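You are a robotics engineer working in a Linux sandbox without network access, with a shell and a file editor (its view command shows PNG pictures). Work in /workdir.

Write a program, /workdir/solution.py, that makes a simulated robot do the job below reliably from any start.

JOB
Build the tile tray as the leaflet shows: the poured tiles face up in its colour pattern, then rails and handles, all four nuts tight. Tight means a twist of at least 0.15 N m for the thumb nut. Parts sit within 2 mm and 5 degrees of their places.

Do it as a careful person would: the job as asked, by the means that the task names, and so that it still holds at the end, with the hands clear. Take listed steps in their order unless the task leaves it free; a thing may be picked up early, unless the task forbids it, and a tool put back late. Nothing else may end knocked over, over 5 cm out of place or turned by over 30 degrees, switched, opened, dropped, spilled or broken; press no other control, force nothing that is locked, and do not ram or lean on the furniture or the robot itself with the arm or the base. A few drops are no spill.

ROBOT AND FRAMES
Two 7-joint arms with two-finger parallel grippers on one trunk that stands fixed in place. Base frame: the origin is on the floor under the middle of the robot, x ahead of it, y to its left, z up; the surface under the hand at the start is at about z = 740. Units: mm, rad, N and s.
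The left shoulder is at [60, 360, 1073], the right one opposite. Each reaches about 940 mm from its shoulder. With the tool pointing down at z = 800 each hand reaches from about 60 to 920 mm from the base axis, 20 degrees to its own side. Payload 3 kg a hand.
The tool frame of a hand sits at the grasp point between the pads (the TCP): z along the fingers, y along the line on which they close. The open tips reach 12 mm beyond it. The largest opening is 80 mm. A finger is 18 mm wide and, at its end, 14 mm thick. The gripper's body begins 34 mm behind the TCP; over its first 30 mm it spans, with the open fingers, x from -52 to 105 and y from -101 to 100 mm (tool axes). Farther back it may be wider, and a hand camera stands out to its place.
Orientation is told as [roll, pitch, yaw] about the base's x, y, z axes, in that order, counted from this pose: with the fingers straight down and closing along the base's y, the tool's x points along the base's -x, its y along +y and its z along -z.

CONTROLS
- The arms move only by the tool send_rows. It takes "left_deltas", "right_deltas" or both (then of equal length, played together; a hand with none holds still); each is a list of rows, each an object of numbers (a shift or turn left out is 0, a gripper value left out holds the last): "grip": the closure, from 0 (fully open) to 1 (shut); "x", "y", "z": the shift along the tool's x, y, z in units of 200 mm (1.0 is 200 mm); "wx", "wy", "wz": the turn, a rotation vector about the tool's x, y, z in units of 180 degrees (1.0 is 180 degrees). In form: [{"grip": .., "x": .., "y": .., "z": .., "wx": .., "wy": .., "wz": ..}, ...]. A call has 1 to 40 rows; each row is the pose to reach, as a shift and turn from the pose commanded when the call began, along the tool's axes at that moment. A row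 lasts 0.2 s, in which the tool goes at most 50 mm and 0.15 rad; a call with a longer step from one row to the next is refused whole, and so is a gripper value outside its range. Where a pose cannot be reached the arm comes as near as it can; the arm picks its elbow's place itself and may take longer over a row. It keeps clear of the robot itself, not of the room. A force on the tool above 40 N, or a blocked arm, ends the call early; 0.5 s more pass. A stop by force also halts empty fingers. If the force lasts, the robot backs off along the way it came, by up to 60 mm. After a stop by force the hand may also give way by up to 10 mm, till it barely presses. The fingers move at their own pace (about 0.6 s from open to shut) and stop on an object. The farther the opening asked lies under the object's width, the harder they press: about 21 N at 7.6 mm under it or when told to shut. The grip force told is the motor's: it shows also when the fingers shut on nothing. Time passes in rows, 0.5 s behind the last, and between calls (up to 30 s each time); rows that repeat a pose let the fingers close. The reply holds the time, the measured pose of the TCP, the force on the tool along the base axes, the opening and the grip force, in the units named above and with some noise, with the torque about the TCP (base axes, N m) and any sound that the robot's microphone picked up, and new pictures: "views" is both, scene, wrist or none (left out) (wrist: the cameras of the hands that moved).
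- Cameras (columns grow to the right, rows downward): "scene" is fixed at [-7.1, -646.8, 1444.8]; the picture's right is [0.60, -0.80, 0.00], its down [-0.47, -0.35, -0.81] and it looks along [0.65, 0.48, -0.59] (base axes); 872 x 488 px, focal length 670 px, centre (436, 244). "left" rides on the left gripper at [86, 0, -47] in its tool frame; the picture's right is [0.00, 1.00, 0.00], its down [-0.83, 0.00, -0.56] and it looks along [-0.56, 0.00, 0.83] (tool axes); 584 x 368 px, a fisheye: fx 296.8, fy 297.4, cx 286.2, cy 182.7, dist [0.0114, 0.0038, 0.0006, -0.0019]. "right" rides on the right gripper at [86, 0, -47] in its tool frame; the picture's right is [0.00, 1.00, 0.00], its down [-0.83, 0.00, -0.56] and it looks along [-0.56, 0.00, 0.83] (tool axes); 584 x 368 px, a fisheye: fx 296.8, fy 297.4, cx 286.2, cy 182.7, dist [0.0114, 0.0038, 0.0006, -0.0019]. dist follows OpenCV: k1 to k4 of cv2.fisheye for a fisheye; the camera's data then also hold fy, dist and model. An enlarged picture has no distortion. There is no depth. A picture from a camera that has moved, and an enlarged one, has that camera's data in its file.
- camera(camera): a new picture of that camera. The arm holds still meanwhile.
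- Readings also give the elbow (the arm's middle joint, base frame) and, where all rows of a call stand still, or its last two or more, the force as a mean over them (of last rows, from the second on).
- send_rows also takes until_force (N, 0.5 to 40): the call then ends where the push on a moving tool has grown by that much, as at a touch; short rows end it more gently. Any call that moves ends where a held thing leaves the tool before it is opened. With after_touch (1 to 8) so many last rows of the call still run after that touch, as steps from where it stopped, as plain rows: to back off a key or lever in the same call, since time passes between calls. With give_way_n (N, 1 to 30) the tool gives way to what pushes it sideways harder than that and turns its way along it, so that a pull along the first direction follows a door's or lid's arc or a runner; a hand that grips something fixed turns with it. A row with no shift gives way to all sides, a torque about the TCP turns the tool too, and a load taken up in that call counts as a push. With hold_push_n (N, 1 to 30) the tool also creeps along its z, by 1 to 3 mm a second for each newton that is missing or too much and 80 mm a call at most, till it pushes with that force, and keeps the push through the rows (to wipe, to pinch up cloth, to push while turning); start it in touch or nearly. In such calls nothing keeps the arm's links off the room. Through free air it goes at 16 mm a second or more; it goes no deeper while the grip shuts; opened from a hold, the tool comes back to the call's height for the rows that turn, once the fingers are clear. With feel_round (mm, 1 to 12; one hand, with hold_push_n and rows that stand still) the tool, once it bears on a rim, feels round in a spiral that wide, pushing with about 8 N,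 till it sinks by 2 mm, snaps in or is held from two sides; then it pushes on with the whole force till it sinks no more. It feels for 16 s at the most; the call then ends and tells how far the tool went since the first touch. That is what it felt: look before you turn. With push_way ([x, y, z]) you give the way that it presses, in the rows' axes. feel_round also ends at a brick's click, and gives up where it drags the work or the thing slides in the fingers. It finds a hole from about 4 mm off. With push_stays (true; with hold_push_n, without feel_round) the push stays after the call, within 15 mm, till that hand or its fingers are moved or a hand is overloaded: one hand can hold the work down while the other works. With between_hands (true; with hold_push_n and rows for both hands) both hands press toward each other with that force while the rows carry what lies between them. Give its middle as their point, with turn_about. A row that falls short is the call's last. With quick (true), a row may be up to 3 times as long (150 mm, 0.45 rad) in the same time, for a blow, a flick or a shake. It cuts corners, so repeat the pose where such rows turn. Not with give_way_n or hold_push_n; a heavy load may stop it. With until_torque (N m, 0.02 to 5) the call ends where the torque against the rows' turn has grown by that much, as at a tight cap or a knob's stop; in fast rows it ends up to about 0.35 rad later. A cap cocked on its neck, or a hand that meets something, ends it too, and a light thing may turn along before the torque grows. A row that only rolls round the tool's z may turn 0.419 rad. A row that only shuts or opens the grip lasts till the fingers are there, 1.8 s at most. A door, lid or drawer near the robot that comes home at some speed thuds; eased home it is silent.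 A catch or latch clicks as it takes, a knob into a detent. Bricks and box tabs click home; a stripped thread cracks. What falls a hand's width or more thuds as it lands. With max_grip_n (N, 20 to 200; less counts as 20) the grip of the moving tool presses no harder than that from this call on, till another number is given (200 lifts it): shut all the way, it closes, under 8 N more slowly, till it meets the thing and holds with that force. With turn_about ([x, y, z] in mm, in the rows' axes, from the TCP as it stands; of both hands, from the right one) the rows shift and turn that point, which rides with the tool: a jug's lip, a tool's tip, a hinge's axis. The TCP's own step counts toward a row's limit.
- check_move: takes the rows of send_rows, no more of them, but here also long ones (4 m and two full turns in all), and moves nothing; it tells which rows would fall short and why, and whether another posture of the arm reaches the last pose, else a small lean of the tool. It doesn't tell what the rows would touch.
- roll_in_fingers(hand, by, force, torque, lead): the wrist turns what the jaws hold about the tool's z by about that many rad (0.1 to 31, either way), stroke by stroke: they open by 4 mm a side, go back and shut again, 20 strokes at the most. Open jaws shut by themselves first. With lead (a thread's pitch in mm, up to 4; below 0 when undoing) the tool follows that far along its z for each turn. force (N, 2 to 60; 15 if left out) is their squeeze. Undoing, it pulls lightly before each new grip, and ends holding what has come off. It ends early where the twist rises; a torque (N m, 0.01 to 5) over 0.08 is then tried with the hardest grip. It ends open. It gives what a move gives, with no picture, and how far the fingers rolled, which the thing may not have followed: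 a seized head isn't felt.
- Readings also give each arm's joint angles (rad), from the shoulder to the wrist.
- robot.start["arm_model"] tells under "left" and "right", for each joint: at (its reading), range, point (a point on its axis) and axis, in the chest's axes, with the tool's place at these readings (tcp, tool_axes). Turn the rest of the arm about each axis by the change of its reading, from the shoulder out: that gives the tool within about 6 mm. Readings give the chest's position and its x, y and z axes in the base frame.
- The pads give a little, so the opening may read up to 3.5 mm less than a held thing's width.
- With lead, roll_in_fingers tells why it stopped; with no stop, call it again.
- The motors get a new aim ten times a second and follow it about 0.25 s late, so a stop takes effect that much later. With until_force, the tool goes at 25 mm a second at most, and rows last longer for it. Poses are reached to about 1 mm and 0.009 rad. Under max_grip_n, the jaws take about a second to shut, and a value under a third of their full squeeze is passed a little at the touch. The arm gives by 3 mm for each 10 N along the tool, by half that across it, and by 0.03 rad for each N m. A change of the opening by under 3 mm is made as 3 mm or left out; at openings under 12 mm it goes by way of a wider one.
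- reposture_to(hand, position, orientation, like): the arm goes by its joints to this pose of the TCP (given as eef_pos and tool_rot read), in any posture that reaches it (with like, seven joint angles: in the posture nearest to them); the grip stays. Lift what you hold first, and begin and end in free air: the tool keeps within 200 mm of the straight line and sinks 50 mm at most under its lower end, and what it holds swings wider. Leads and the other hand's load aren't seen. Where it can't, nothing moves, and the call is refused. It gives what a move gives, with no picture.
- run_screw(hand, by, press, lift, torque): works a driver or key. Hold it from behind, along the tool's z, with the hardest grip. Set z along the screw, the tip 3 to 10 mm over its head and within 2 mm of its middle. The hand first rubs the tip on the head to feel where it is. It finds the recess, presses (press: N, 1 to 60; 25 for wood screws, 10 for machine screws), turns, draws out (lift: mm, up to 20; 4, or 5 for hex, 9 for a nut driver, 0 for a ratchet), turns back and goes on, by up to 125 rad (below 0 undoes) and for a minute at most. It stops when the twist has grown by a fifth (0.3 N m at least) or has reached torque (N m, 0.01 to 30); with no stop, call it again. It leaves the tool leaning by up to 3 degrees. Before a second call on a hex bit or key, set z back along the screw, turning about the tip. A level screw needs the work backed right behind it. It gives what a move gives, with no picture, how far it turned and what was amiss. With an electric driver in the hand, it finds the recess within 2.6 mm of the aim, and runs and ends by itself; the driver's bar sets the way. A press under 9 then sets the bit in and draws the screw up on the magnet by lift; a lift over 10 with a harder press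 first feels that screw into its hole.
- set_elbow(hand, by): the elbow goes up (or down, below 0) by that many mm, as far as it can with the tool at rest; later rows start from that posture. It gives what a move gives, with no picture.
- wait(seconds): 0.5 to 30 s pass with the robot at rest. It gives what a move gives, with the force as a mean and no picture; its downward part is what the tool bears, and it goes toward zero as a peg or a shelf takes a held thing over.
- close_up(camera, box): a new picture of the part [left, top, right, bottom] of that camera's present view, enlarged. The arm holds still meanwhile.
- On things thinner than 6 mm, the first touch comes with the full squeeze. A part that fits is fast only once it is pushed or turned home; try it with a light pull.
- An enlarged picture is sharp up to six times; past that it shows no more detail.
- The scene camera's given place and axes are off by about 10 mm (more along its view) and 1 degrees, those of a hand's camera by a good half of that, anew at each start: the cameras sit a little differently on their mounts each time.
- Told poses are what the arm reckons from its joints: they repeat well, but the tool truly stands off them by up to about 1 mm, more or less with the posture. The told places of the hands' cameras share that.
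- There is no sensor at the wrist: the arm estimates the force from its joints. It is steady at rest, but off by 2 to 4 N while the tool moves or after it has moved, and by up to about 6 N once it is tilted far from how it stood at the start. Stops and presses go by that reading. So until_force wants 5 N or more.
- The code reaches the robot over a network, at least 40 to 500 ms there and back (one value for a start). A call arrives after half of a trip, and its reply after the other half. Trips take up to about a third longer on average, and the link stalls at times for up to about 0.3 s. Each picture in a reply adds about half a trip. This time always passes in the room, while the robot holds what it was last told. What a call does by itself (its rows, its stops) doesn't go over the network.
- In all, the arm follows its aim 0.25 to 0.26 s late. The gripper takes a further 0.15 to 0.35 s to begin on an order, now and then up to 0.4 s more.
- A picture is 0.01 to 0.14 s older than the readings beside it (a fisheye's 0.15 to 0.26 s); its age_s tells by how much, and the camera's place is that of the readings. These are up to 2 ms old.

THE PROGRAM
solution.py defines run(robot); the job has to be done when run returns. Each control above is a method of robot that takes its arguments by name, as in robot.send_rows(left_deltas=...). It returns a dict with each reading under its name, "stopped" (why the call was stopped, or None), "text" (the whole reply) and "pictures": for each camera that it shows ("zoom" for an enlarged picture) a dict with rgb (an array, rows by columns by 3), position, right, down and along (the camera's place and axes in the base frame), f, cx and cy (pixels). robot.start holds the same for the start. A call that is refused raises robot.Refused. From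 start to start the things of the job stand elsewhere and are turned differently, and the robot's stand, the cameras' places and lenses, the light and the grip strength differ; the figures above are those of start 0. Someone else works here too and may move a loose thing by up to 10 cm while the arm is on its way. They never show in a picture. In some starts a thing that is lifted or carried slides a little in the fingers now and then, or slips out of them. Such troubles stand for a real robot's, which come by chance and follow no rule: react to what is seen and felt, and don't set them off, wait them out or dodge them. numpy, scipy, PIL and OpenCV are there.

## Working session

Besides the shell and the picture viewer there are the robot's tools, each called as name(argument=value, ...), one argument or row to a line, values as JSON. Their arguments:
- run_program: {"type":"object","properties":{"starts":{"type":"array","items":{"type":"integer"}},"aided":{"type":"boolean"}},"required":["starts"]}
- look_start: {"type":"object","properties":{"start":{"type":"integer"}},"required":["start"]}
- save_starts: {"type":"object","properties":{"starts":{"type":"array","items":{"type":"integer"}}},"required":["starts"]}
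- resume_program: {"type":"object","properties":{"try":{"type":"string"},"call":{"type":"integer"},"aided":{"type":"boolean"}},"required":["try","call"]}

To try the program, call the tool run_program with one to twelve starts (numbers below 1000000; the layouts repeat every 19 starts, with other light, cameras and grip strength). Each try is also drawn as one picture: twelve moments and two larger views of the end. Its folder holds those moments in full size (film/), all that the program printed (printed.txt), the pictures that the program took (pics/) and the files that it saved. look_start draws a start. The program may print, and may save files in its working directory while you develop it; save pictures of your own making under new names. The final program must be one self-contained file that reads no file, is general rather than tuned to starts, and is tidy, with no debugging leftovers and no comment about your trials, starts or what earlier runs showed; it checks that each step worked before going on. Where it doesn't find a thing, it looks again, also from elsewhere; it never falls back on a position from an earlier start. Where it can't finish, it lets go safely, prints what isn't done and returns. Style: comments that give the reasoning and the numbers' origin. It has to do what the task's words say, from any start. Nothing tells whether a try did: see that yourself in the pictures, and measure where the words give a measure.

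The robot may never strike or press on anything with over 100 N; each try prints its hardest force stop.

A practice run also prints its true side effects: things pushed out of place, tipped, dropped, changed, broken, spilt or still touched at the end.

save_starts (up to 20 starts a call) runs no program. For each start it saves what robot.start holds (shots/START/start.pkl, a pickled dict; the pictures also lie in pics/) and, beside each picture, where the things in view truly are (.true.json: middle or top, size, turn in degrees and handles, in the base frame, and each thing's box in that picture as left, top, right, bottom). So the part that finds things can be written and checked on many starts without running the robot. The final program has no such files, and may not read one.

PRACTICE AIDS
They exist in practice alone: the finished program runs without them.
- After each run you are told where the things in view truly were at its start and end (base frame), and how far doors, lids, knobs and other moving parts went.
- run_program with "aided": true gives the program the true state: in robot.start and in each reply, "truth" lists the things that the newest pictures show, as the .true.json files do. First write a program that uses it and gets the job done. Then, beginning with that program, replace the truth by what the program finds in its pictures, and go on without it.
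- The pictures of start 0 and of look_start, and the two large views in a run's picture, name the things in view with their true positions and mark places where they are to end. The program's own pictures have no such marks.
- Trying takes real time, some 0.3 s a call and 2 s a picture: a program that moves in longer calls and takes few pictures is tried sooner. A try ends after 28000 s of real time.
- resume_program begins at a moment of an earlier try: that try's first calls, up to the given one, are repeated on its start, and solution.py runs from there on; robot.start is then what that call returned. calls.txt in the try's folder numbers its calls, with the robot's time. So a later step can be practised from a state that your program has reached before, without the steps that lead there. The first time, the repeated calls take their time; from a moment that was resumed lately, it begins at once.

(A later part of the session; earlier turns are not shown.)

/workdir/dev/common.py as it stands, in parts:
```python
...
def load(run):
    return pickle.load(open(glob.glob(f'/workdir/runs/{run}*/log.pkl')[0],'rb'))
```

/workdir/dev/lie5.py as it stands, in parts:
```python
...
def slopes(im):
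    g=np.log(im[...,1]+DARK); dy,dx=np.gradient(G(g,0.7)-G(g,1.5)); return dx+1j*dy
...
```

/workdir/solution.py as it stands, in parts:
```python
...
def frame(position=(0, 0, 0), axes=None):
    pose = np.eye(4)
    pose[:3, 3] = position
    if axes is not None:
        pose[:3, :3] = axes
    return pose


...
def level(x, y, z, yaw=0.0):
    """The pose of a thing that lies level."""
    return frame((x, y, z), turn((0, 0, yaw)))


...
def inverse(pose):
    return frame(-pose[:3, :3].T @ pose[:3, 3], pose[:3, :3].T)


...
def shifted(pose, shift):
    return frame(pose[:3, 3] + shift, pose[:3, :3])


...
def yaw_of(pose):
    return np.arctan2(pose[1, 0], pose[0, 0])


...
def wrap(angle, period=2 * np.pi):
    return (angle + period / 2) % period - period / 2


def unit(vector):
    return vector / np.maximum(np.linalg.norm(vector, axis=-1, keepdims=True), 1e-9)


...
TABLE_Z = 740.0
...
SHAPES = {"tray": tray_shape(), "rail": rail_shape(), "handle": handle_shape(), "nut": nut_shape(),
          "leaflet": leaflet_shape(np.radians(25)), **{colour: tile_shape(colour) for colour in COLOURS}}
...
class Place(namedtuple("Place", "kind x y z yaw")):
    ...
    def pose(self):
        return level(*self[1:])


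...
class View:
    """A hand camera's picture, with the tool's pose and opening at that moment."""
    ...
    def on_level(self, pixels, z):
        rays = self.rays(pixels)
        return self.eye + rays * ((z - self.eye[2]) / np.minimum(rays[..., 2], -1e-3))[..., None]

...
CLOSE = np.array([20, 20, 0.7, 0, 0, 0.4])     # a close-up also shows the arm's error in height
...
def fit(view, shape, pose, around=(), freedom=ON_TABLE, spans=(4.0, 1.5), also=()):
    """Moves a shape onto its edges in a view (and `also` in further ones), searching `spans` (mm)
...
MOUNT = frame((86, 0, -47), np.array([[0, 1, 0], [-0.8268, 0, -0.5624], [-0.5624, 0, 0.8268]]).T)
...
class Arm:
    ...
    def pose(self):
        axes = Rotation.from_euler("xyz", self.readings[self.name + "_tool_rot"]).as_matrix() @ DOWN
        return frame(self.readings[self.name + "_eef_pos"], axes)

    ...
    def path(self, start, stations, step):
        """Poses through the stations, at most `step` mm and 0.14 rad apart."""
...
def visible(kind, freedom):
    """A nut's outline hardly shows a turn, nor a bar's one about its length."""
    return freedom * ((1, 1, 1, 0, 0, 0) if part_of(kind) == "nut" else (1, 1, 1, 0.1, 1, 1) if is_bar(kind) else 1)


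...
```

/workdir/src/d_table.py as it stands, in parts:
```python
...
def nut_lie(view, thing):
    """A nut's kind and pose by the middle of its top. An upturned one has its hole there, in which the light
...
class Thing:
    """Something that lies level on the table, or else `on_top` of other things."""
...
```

```bash
cd /workdir; cmp solution.py runs/060_start361/solution.py && echo same; wc solution.py; ls runs | tail -15; grep -n "def nut_lie" -A45 solution.py
```

```text
same
  2319  15089 121494 solution.py
058_start354
059_start348
059_start354
060_start361
060_start362
060_start363
060_start364
060_start365
060_start366
060_start367
060_start368
060_start369
060_start370
060_start371
060_start372
691:def nut_lie(view, thing):
692-    """A nut's kind and pose by the middle of its top. An upturned one has its hole there, in which the light
693-    is reflected again and again: it is at least 20 % redder than the face, where other tops keep within 2 %.
694-    A fallen one has flutes along its axis, with slopes over 0.005 where a cap's sheen stays under 0.004."""
695-    spots = np.mgrid[-7:7.1:0.25, -7:7.1:0.25, :1].T[0]
696-    radius = np.linalg.norm(spots, axis=-1)
697-    face, top = (np.log(view.colours(view.project(apply(thing.pose, spots + UP * height))) + DARK)
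698-                 for height in (NUT_HEIGHT, CORNERS[thing.kind][:, 2].max()))
699-    redness = face[..., 0] - face[..., 1]
700-    dy, dx = np.gradient(ndimage.gaussian_filter(top[..., 1], 0.7) - ndimage.gaussian_filter(top[..., 1], 1.5))
701-    flutes = np.mean((dx + 1j * dy)[radius < 4.5] ** 2)  # squared, the slopes on both flanks add up
702-    if np.median(redness[radius < 2.5]) > np.percentile(redness[abs(radius - 6) < 1], 75) + 0.1:
703-        return "upturned nut", thing.pose
704-    if abs(flutes) > (0.003 if thing.kind == "fallen nut" else 0.0043) ** 2:  # seen along them, flutes are faint
705-        return "fallen nut", thing.pose @ level(0, 0, 0, wrap(np.angle(flutes) / 2 + np.pi / 2, np.pi))
706-    return "nut", thing.pose
707-
708-
709-class Thing:
710-    """Something that lies level on the table, or else `on_top` of other things."""
711-
712-    def __init__(self, kind, pose, on_top=False):
713-        self.kind, self.pose, self.on_top = kind, pose, on_top
714-
715-    @property
716-    def body(self):
717-        return SHAPES[self.kind], self.pose
718-
719-    @property
720-    def corners(self):
721-        return apply(self.pose, CORNERS[self.kind])
722-
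723-    @property
724-    def points(self):
725-        return np.vstack([self.corners, apply(self.pose, face_points(self.kind))])
726-
727-
728-class Relief:
729-    """The height of some bodies over each mm of the table, grown sideways by a margin."""
730-
731-    LOW, SIZE = np.array([100, -1000]), np.array([1200, 2000])
732-
733-    def __init__(self, bodies, margin):
734-        self.heights = np.full(self.SIZE, TABLE_Z, np.float32)
735-        for shape, pose in bodies:
736-            for solid in shape:
```

```bash
cd /workdir; ls src dev | head -120; grep -n "nut_lie" src/*.py; grep -n -i -E "trial|start [0-9]|earlier run|debug|TODO|truth|open\(|pickle|imwrite|\.save" solution.py | head
```

```text
dev:
bak
build.py
cases.py
common.py
dims.py
e1.py
e2.py
e3.py
ed.py
ends.py
ends2.py
held.py
heldcases.py
layouts.pkl
lib.py
lie1.py
lie2.py
lie3.py
lie4.py
lie5.py
m006.pkl
m3.py
mock.py
mock2.py
mont.py
nuts.py
parts0.py
parts1.py
plan.py
py
rec.py
seq.py
sv.py
tr.sh
vx.py
x10.py
x11.py
x12.py
x13.py
x14.py
x15.py
x16.py
x20.py
x21.py
x22.py
x4.py
x5.py
x6.py
x7.py
x8.py
x9.py
xcal.py
xdrop.py
xdrop2.py
xdrop3.py
xdrop4.py
xlib.py

src:
0_head.py
a_geometry.py
b_parts.py
c_camera.py
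d_table.py
e_arm.py
f_plan.py
g_job.py
src/d_table.py:122:def nut_lie(view, thing):
src/g_job.py:302:            thing.kind, thing.pose = nut_lie(view, thing)
```

```bash
cd /workdir; ls -t dev/*.py | head -12; cat dev/build.py | head -60
```

```text
dev/lie5.py
dev/x22.py
dev/lie4.py
dev/lie1.py
dev/seq.py
dev/ends2.py
dev/ends.py
dev/xdrop4.py
dev/x21.py
dev/x20.py
dev/lie3.py
dev/lie2.py
import sys,glob,pickle,base64,re,os
def source(dev=True):
    s=''.join(open(f).read() for f in sorted(glob.glob('/workdir/src/*.py')))
    if dev: return s+open('/workdir/dev/rec.py').read()
    out=[]; dedent=False
    for l in s.split('\n'):
        if l.endswith('# dbg'):
            dedent=l.split('#')[0].rstrip().endswith(':') and l.strip().startswith('if'); continue
        out.append(l[2:] if dedent else l); dedent=False
    return '\n'.join(out)
if __name__=='__main__':
    a=sys.argv[1:]; s=source(a[:1]!=['final'])
    for x in a:
        if x.startswith('resume='):
            run,n=x[7:].split(':'); states=pickle.load(open(glob.glob(f'/workdir/runs/{run}*/log.pkl')[0],'rb'))[1]
            s+=f'\nRESUMES.append({base64.b64encode(pickle.dumps((int(n),states[int(n)])))!r})\n'
        if x.startswith('stop='): s+=f'\nSTOP_AFTER={x[5:]}\n'
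        if x.startswith('with='): s+='\n'+open(x[5:]).read()
    compile(s,'solution.py','exec'); open('/workdir/solution.py','w').write(s)
```

```bash
cd /workdir; cat dev/lie5.py; echo ------; cat dev/lie4.py; echo ------; cat dev/x22.py; echo -----; cat dev/xdrop4.py; echo ----; sed -n 280,320p src/g_job.py
```

```text
from lib import *
import json
D=pickle.load(open('/tmp/lie.pkl','rb'))
spots=np.mgrid[-14:14.1:0.25,-14:14.1:0.25,:1].T[0]; radius=np.linalg.norm(spots,axis=-1); G=ndimage.gaussian_filter
def slopes(im):
    g=np.log(im[...,1]+DARK); dy,dx=np.gradient(G(g,0.7)-G(g,1.5)); return dx+1j*dy
up,fa=[],[]
for name,n,kind,ang,P,l in D:
    c=np.log(P[0]+DARK); hue=c[...,0]-c[...,1]
    if np.median(hue[radius<2.5])-np.percentile(hue[abs(radius-6)<1],75)>0.1: continue
    s=slopes(P[int(kind=='fallen nut')]); fl=100*abs(np.mean(s[radius<4.5]**2))**0.5
    if fl<0.4: up.append(s[radius<4.5])
    else:
        for im in P:
            s=slopes(im)
            for dx,dy in((0,0),(1,0),(-1,0),(0,1),(0,-1)): fa.append(s[np.linalg.norm(spots-(dx,dy,0),axis=-1)<4.5])
d='/workdir/runs/060_start371/'
kinds=[l.split()[3] for l in open(d+'calls.txt')]
files=sorted((f for f in glob.glob(d+'pics/*.png') if not os.path.basename(f).startswith('000')),key=lambda f:int(os.path.basename(f).split('_')[0]))
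ns=[i for i,k in enumerate(kinds) if k in('close_up','camera')]; F=dict(zip(ns,files[len(files)-len(ns):])); ex=[]
for n in (642,690,738):
    j=json.load(open(F[n-1][:-3]+'json')); j['rgb']=cv2.imread(F[n-1])[...,::-1]
    v=View(j,frame(j['position'],np.array([j['right'],j['down'],j['along']]).T)@inverse(MOUNT),MOUNT,80,np.array([80,100,80.]))
    p=v.on_level(v.size/2,TABLE_Z+7.5); pose,s=fit(v,SHAPES['nut'],level(*p[:2],TABLE_Z),[],visible('nut',CLOSE),(5,3,1.5,1))
    for back in np.arange(-2,2.1,0.2):
        q=shifted(pose,back*unit((v.eye-pose[:3,3])*(1,1,0))); ex.append(slopes(v.colours(v.project(apply(q,spots+UP*15))))[radius<4.5])
print(len(up),len(fa),len(ex))
fs={'plain':lambda s:abs(np.mean(s**2))**0.5,'total':lambda s:np.mean(abs(s)**2)**0.5}
for c in (0.006,0.01,0.015): fs['clip%g'%c]=lambda s,c=c:abs(np.mean((s*np.minimum(1,c/(abs(s)+1e-9)))**2))**0.5
fs['max']=lambda s:max(abs(np.mean(s**2))**0.5,0.5*np.mean(abs(s)**2)**0.5)
for k,f in fs.items(): print(k,'up',np.round(sorted(100*f(s) for s in up)[-8:],2),'fallen',np.round(sorted(100*f(s) for s in fa)[:8],2),'371',np.round(sorted(100*f(s) for s in ex)[:4],2))
print('directions')
for k in (1,0.01,0.005,0.002,0.0005):
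    f=lambda s:np.mean(s**2/(abs(s)**2+k**2))
    A=np.array([np.degrees(np.angle(f(s))/2) for s in fa]).reshape(-1,10); Z=np.exp(2j*np.radians(A))
    ref=np.array([np.mean([np.mean(s**2/(abs(s)**2+0.002**2)) for s in fa[i*10:i*10+10]]) for i in range(len(A))])
    err=np.abs(np.degrees(np.angle(Z/ref[:,None])/2))
    e=np.array([np.degrees(np.angle(f(s))/2) for s in ex]).reshape(3,-1)
    print(k,'off>15: %.3f'%(err>15).mean(),'median %.1f'%np.median(err),'371',e[:,::4].round().tolist())
------
from lib import *
D=pickle.load(open('/tmp/lie.pkl','rb'))
spots=np.mgrid[-14:14.1:0.25,-14:14.1:0.25,:1].T[0]; radius=np.linalg.norm(spots,axis=-1); G=ndimage.gaussian_filter
rows=[]
for name,n,kind,ang,P,l in D:
    c=np.log(P[0]+DARK); hue=c[...,0]-c[...,1]
    red=np.median(hue[radius<2.5])-np.percentile(hue[abs(radius-6)<1],75)
    if red>0.1: continue
    g=np.log(P[int(kind=='fallen nut')][...,1]+DARK); dy,dx=np.gradient(G(g,0.7)-G(g,1.5)); fl=100*abs(np.mean((dx+1j*dy)[radius<4.5]**2))**0.5
    h=G(hue,2)[radius<6.5]; spread=np.median(h)-np.percentile(h,5)
    rows.append((spread,fl,kind,ang,P[0]))
rows.sort(key=lambda r:-r[0]); ims=[]
sel=[r for r in rows if r[1]<0.9]
print(len(rows),len(sel))
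for r in sel[:42]+[r for r in sel[42:] if r[1]>0.3]:
    im=np.ascontiguousarray(r[4][...,::-1].clip(0,255).astype(np.uint8))
    cv2.putText(im,f'{r[0]:.3f}',(1,11),0,0.42,(255,255,255),1); cv2.putText(im,f'{r[2][0]} {r[3]:.0f} {r[1]:.2f}',(1,110),0,0.42,(255,255,255),1); ims.append(im)
mont(ims,12)
------
from lib import *
import json
d='/workdir/runs/060_start371/'
calls=[l.split() for l in open(d+'calls.txt')]; kinds=[c[3] for c in calls]
files=sorted((f for f in glob.glob(d+'pics/*.png') if not os.path.basename(f).startswith('000')),key=lambda f:int(os.path.basename(f).split('_')[0]))
ns=[i for i,k in enumerate(kinds) if k in('close_up','camera')]; F=dict(zip(ns,files[len(files)-len(ns):]))
G=ndimage.gaussian_filter
for n in (543,560,642,690,738):
    j=json.load(open(F[n-1][:-3]+'json')); j['rgb']=cv2.imread(F[n-1])[...,::-1]
    cam=frame(j['position'],np.array([j['right'],j['down'],j['along']]).T)
    v=View(j,cam@inverse(MOUNT),MOUNT,80,np.array([80,100,80.]))
    p=v.on_level(v.size/2,TABLE_Z+7.5); pose,s=fit(v,SHAPES['nut'],level(*p[:2],TABLE_Z),[],visible('nut',CLOSE),(5,3,1.5,1))
    spots=np.mgrid[-7:7.1:0.25,-7:7.1:0.25,:1].T[0]; radius=np.linalg.norm(spots,axis=-1); out=[]
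    for back in (-2,-1,0,1,2):
        q=shifted(pose,back*unit((v.eye-pose[:3,3])*(1,1,0)))
        g=np.log(v.colours(v.project(apply(q,spots+UP*15)))[...,1]+DARK); dy,dx=np.gradient(G(g,0.7)-G(g,1.5)); z=(dx+1j*dy)[radius<4.5]**2
        out.append(100*abs(z.mean())**0.5)
    print(n,'support %.2f'%s,np.round(out,2))
-----
class _Upright(Exception): pass
def _mount(self,grip,place):
    self.pick(grip); arm=grip.arm
    if self.want_drop:
        self.want_drop=False; r=self.rng
        pose=next(iter(self.planner.resting_poses(arm.thing,self.arms,())))
        goal=shifted(raised(arm.aim,r.uniform(10,70)),unit(np.array([650,0,0])-arm.aim[:3,3]*(1,1,0))*90*r.choice([0,1,1]))
        goal=goal@frame((0,0,0),turn((0,r.uniform(-0.5,0.6),0)))
        up=raised(arm.aim,25); poses=arm.path(arm.aim,[up,raised(goal,25)],r.choice([15,25,35])); rows=arm.rows(poses)
        for row in rows[-2:]: row['grip']=0.5
        arm.call('send_rows',**{arm.name+'_deltas':rows+rows[-1:]*2}); arm.forget_aim()
        raise Mishap('test')
    self.set_down(arm,self.arms); raise _Upright()
def _advance(self,place):
    table,planner=self.table,self.planner
    things=[t for t in table.loose if t.kind=='nut']
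    if [t for t in table.loose if t.on_top or t.kind in FALLEN] or not things: return _adv(self,place)
    if self.want_drop: things=[things[self.rng.integers(len(things))]]
    else: things.sort(key=lambda t:min(apart(t.pose,p) for p in self.before),reverse=True)
    for t in things:
        grip=planner.best_grip(t)
        if grip:
            if self.want_drop: self.before=[x.pose for x in table.loose if x.kind=='nut' and x is not t]
            _mount(self,grip,place)
    self.shift(planner.freeing_move(things,self.arms)); return False
_adv=Job.advance; Job.advance=_advance; _fill=Job.fill
def _rounds(self,place):
    self.rng=np.random.default_rng(int(abs(self.table.tray.pose[0,3]*1000)))
    for k in range(6):
        self.want_drop=True; n=self.arms[0].robot.n; self.planner.failed.clear()
        try: _fill(self,PLACES[16])
        except _Upright: print('round',k,'calls',self.arms[0].robot.n-n)
    raise Unfinished('test over')
Job.fill=_rounds
----

    def approach(self, arm, thing, tool):
        """Hovers over a tool pose at a loose part and measures the part from close by."""
        table, before, kind = self.table, thing.pose, thing.kind
        # One view leaves the height of a part that lies on other things unsure by 8 mm.
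        also = [self.side_view(kind, before)] if thing.on_top else []
        self.planner.trying = tool
        self.hover(arm, raised(tool, 110 if is_bar(kind) else 75), OPEN)
        self.glance(arm)
        if thing not in table.loose or apart(thing.pose, before) > 15:
            raise Mishap("the part has been moved")
        view = arm.zoom(thing.corners + (0 if is_bar(kind) else 0.4) * (thing.corners - thing.corners.mean(0)))
        if part_of(kind) == "rail" and not thing.on_top:
            thing.kind = rail_kind(view, thing, table.bodies(thing))
        found = table.confirm(view, thing, (9, 5) * thing.on_top + (3, 1.5, 1), CLOSE, also)
        note('  part', found, thing.pose[:3, 3], np.degrees(yaw_of(thing.pose)), 'moved', (thing.pose - before)[:3, 3])  # dbg
        if not found:
            if thing.on_top:
                table.loose.remove(thing)
            thing.on_top = True  # it may lean on something: the next fit allows for that
            raise Mishap("the part doesn't show clearly from close by")
        if part_of(kind) == "nut" and not thing.on_top:
            thing.kind, thing.pose = nut_lie(view, thing)
        if thing.kind != kind:
            raise Misjudged("another face of the part is up")

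    @staticmethod
    def held_view(arm):
        """A close-up of the part in the fingers."""
        return arm.zoom(box(arm.pose @ arm.held, *(CORNERS[arm.thing.kind].max(0) * (2, 2, 1) + (16, 16, 0))))

    def pick(self, grip):
        """Grips a loose part and lifts it. It is measured in the fingers before the lift, while its
        height is known, and again after it."""
        arm, thing, table = grip.arm, grip.thing, self.table
        width, way = HANDLING[thing.kind].width, inverse(grip.pose) @ grip.tool
        note('pick', thing.kind, arm.name, thing.pose[:3, 3], 'cost', grip.cost, 'lean', np.degrees(np.arccos(min(1, -way[2, 2]))), 'swing', arm.swing)  # dbg
        self.approach(arm, thing, grip.tool)
        pose = nearest(thing.kind, thing.pose, grip.pose)
        if abs(wrap(yaw_of(pose) - yaw_of(grip.pose))) > 0.35:  # the arm may not reach that
            raise Misjudged("the part is turned otherwise than it seemed")
```

```bash
cd /workdir; ls /tmp/lie.pkl && dev/py dev/lie5.py
```

```text
/tmp/lie.pkl
421 950 63
plain up [0.24 0.24 0.26 0.27 0.28 0.32 0.38 0.38] fallen [0.15 0.18 0.19 0.2  0.21 0.22 0.27 0.28] 371 [0.22 0.25 0.33 0.35]
total up [0.58 0.58 0.58 0.58 0.59 0.6  0.6  0.61] fallen [0.54 0.54 0.54 0.55 0.55 0.55 0.55 0.55] 371 [0.74 0.76 0.79 0.79]
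clip0.006 up [0.16 0.18 0.18 0.18 0.18 0.24 0.25 0.27] fallen [0.06 0.06 0.07 0.07 0.07 0.08 0.08 0.09] 371 [0.24 0.25 0.26 0.27]
clip0.01 up [0.22 0.22 0.23 0.23 0.26 0.3  0.35 0.36] fallen [0.04 0.1  0.11 0.12 0.12 0.13 0.14 0.14] 371 [0.29 0.31 0.32 0.35]
clip0.015 up [0.24 0.24 0.25 0.26 0.27 0.32 0.37 0.38] fallen [0.07 0.11 0.12 0.13 0.14 0.18 0.18 0.19] 371 [0.22 0.24 0.29 0.31]
max up [0.29 0.3  0.3  0.3  0.31 0.32 0.38 0.38] fallen [0.31 0.37 0.37 0.37 0.38 0.39 0.4  0.43] 371 [0.57 0.62 0.65 0.65]
directions
1 off>15: 0.223 median 1.1 371 [[2.0, 2.0, -6.0, 87.0, 89.0, -89.0], [33.0, 34.0, 67.0, -58.0, -51.0, -54.0], [-0.0, -1.0, 5.0, 76.0, 82.0, 82.0]]
0.01 off>15: 0.139 median 0.8 371 [[2.0, 2.0, 2.0, 1.0, 0.0, 0.0], [33.0, 33.0, 33.0, 32.0, 29.0, 30.0], [-0.0, -1.0, -1.0, 0.0, 3.0, 3.0]]
0.005 off>15: 0.125 median 0.7 371 [[1.0, 1.0, 2.0, 1.0, 0.0, 0.0], [33.0, 33.0, 33.0, 32.0, 31.0, 32.0], [-0.0, -0.0, -1.0, -0.0, 1.0, -1.0]]
0.002 off>15: 0.122 median 0.7 371 [[1.0, 1.0, 1.0, 0.0, 0.0, -0.0], [33.0, 32.0, 33.0, 32.0, 31.0, 32.0], [-0.0, 0.0, -0.0, -0.0, 0.0, -2.0]]
0.0005 off>15: 0.122 median 0.8 371 [[1.0, 1.0, 1.0, -0.0, -0.0, -0.0], [32.0, 32.0, 33.0, 32.0, 31.0, 31.0], [-0.0, 1.0, 0.0, 0.0, 0.0, -2.0]]
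```

```bash
cd /workdir; cp -r src dev/bak/src_060; python3 - <<'E'
p='src/d_table.py'; s=open(p).read()
old='''    A fallen one has flutes along its axis, with slopes over 0.005 where a cap's sheen stays under 0.004."""'''
new='''    A fallen one has flutes along its axis, with slopes over 0.005 where a cap's sheen stays under 0.004.
    The cap's edge runs across the flutes and may cancel them, but then the slopes are far steeper than grain."""'''
assert old in s; s=s.replace(old,new)
old='''    flutes = np.mean((dx + 1j * dy)[radius < 4.5] ** 2)  # squared, the slopes on both flanks add up
'''
new='''    slopes = (dx + 1j * dy)[radius < 4.5] ** 2  # squared, the slopes on both flanks add up
'''
assert old in s; s=s.replace(old,new)
old='''    if abs(flutes) > (0.003 if thing.kind == "fallen nut" else 0.0043) ** 2:  # seen along them, flutes are faint
        return "fallen nut", thing.pose @ level(0, 0, 0, wrap(np.angle(flutes) / 2 + np.pi / 2, np.pi))
'''
new='''    least = 0.003 if thing.kind == "fallen nut" else 0.0043  # seen along them, flutes are faint
    if abs(slopes.mean()) > least ** 2 or abs(slopes).mean() > 0.01 ** 2:
        across = np.angle(np.mean(slopes / (abs(slopes) + 0.005 ** 2))) / 2  # capped, so that one edge can't rule
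        return "fallen nut", thing.pose @ level(0, 0, 0, wrap(across + np.pi / 2, np.pi))
'''
assert old in s; s=s.replace(old,new)
open(p,'w').write(s)
E
python3 dev/build.py final; diff solution.py runs/060_start361/solution.py; awk 'length>120' solution.py | wc -l
cat > dev/x23.py <<'E'
from lib import *
import json
d='/workdir/runs/060_start371/'
calls=[l.split() for l in open(d+'calls.txt')]; kinds=[c[3] for c in calls]
files=sorted((f for f in glob.glob(d+'pics/*.png') if not os.path.basename(f).startswith('000')),key=lambda f:int(os.path.basename(f).split('_')[0]))
ns=[i for i,k in enumerate(kinds) if k in('close_up','camera')]; F=dict(zip(ns,files[len(files)-len(ns):]))
for n in (543,560,642,690,738):
    j=json.load(open(F[n-1][:-3]+'json')); j['rgb']=cv2.imread(F[n-1])[...,::-1]
    cam=frame(j['position'],np.array([j['right'],j['down'],j['along']]).T)
    v=View(j,cam@inverse(MOUNT),MOUNT,80,np.array([80,100,80.]))
    p=v.on_level(v.size/2,TABLE_Z+7.5); pose,s=fit(v,SHAPES['nut'],level(*p[:2],TABLE_Z),[],visible('nut',CLOSE),(5,3,1.5,1))
    out=[]
    for back in (-2,-1,0,1,2):
        q=shifted(pose,back*unit((v.eye-pose[:3,3])*(1,1,0)))
        k,P=nut_lie(v,Thing('nut',q)); out.append((k,round(np.degrees(yaw_of(P)))))
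    print(n,out)
E
dev/py dev/x23.py
```

```text
694,695c694
<     A fallen one has flutes along its axis, with slopes over 0.005 where a cap's sheen stays under 0.004.
<     The cap's edge runs across the flutes and may cancel them, but then the slopes are far steeper than grain."""
---
>     A fallen one has flutes along its axis, with slopes over 0.005 where a cap's sheen stays under 0.004."""
702c701
<     slopes = (dx + 1j * dy)[radius < 4.5] ** 2  # squared, the slopes on both flanks add up
---
>     flutes = np.mean((dx + 1j * dy)[radius < 4.5] ** 2)  # squared, the slopes on both flanks add up
705,708c704,705
<     least = 0.003 if thing.kind == "fallen nut" else 0.0043  # seen along them, flutes are faint
<     if abs(slopes.mean()) > least ** 2 or abs(slopes).mean() > 0.01 ** 2:
<         across = np.angle(np.mean(slopes / (abs(slopes) + 0.005 ** 2))) / 2  # capped, so that one edge can't rule
<         return "fallen nut", thing.pose @ level(0, 0, 0, wrap(across + np.pi / 2, np.pi))
---
>     if abs(flutes) > (0.003 if thing.kind == "fallen nut" else 0.0043) ** 2:  # seen along them, flutes are faint
>         return "fallen nut", thing.pose @ level(0, 0, 0, wrap(np.angle(flutes) / 2 + np.pi / 2, np.pi))
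0Traceback (most recent call last):
  File "/workdir/dev/x23.py", line 15, in <module>
    k,P=nut_lie(v,Thing('nut',q)); out.append((k,round(np.degrees(yaw_of(P)))))
        ~~~~~~~^^^^^^^^^^^^^^^^^^
  File "/tmp/all.py", line 704, in nut_lie
    note('  lie', np.median(redness[radius < 2.5]) - np.percentile(redness[abs(radius - 6) < 1], 75), 100 * abs(flutes) ** 0.5)  # dbg
                                                                                                                ^^^^^^
NameError: name 'flutes' is not defined
```

```bash
cd /workdir; sed -i 's/100 \* abs(flutes) \*\* 0.5)  # dbg/100 * abs(slopes.mean()) ** 0.5)  # dbg/' src/d_table.py; python3 dev/build.py final; grep -c "flutes)" solution.py; python3 -m pyflakes solution.py 2>&1 | head -3; dev/py dev/x23.py
```

```text
0
python3.13: No module named pyflakes
##   lie -0.01 0.13
##   lie -0.01 0.07
##   lie -0.01 0.06
##   lie -0.01 0.11
##   lie -0.01 0.11
543 [('nut', 0), ('nut', 0), ('nut', 0), ('nut', 0), ('nut', 0)]
##   lie -0.01 0.05
##   lie -0.01 0.07
##   lie -0.01 0.09
##   lie -0.01 0.09
##   lie -0.01 0.09
560 [('nut', 0), ('nut', 0), ('nut', 0), ('nut', 0), ('nut', 0)]
##   lie -0.01 0.97
##   lie -0.01 0.89
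##   lie -0.01 0.22
##   lie -0.01 1.18
##   lie -0.01 1.43
642 [('fallen nut', -89), ('fallen nut', -89), ('fallen nut', -89), ('fallen nut', -89), ('fallen nut', -90)]
##   lie -0.01 0.70
##   lie -0.01 0.75
##   lie -0.01 0.79
##   lie -0.01 1.74
##   lie -0.01 2.03
690 [('fallen nut', -57), ('fallen nut', -57), ('fallen nut', -58), ('fallen nut', -58), ('fallen nut', -58)]
##   lie -0.00 0.76
##   lie 0.00 0.76
##   lie 0.00 0.25
##   lie 0.00 1.30
##   lie 0.00 1.71
738 [('fallen nut', 90), ('fallen nut', 89), ('fallen nut', 89), ('fallen nut', -90), ('fallen nut', 89)]
```

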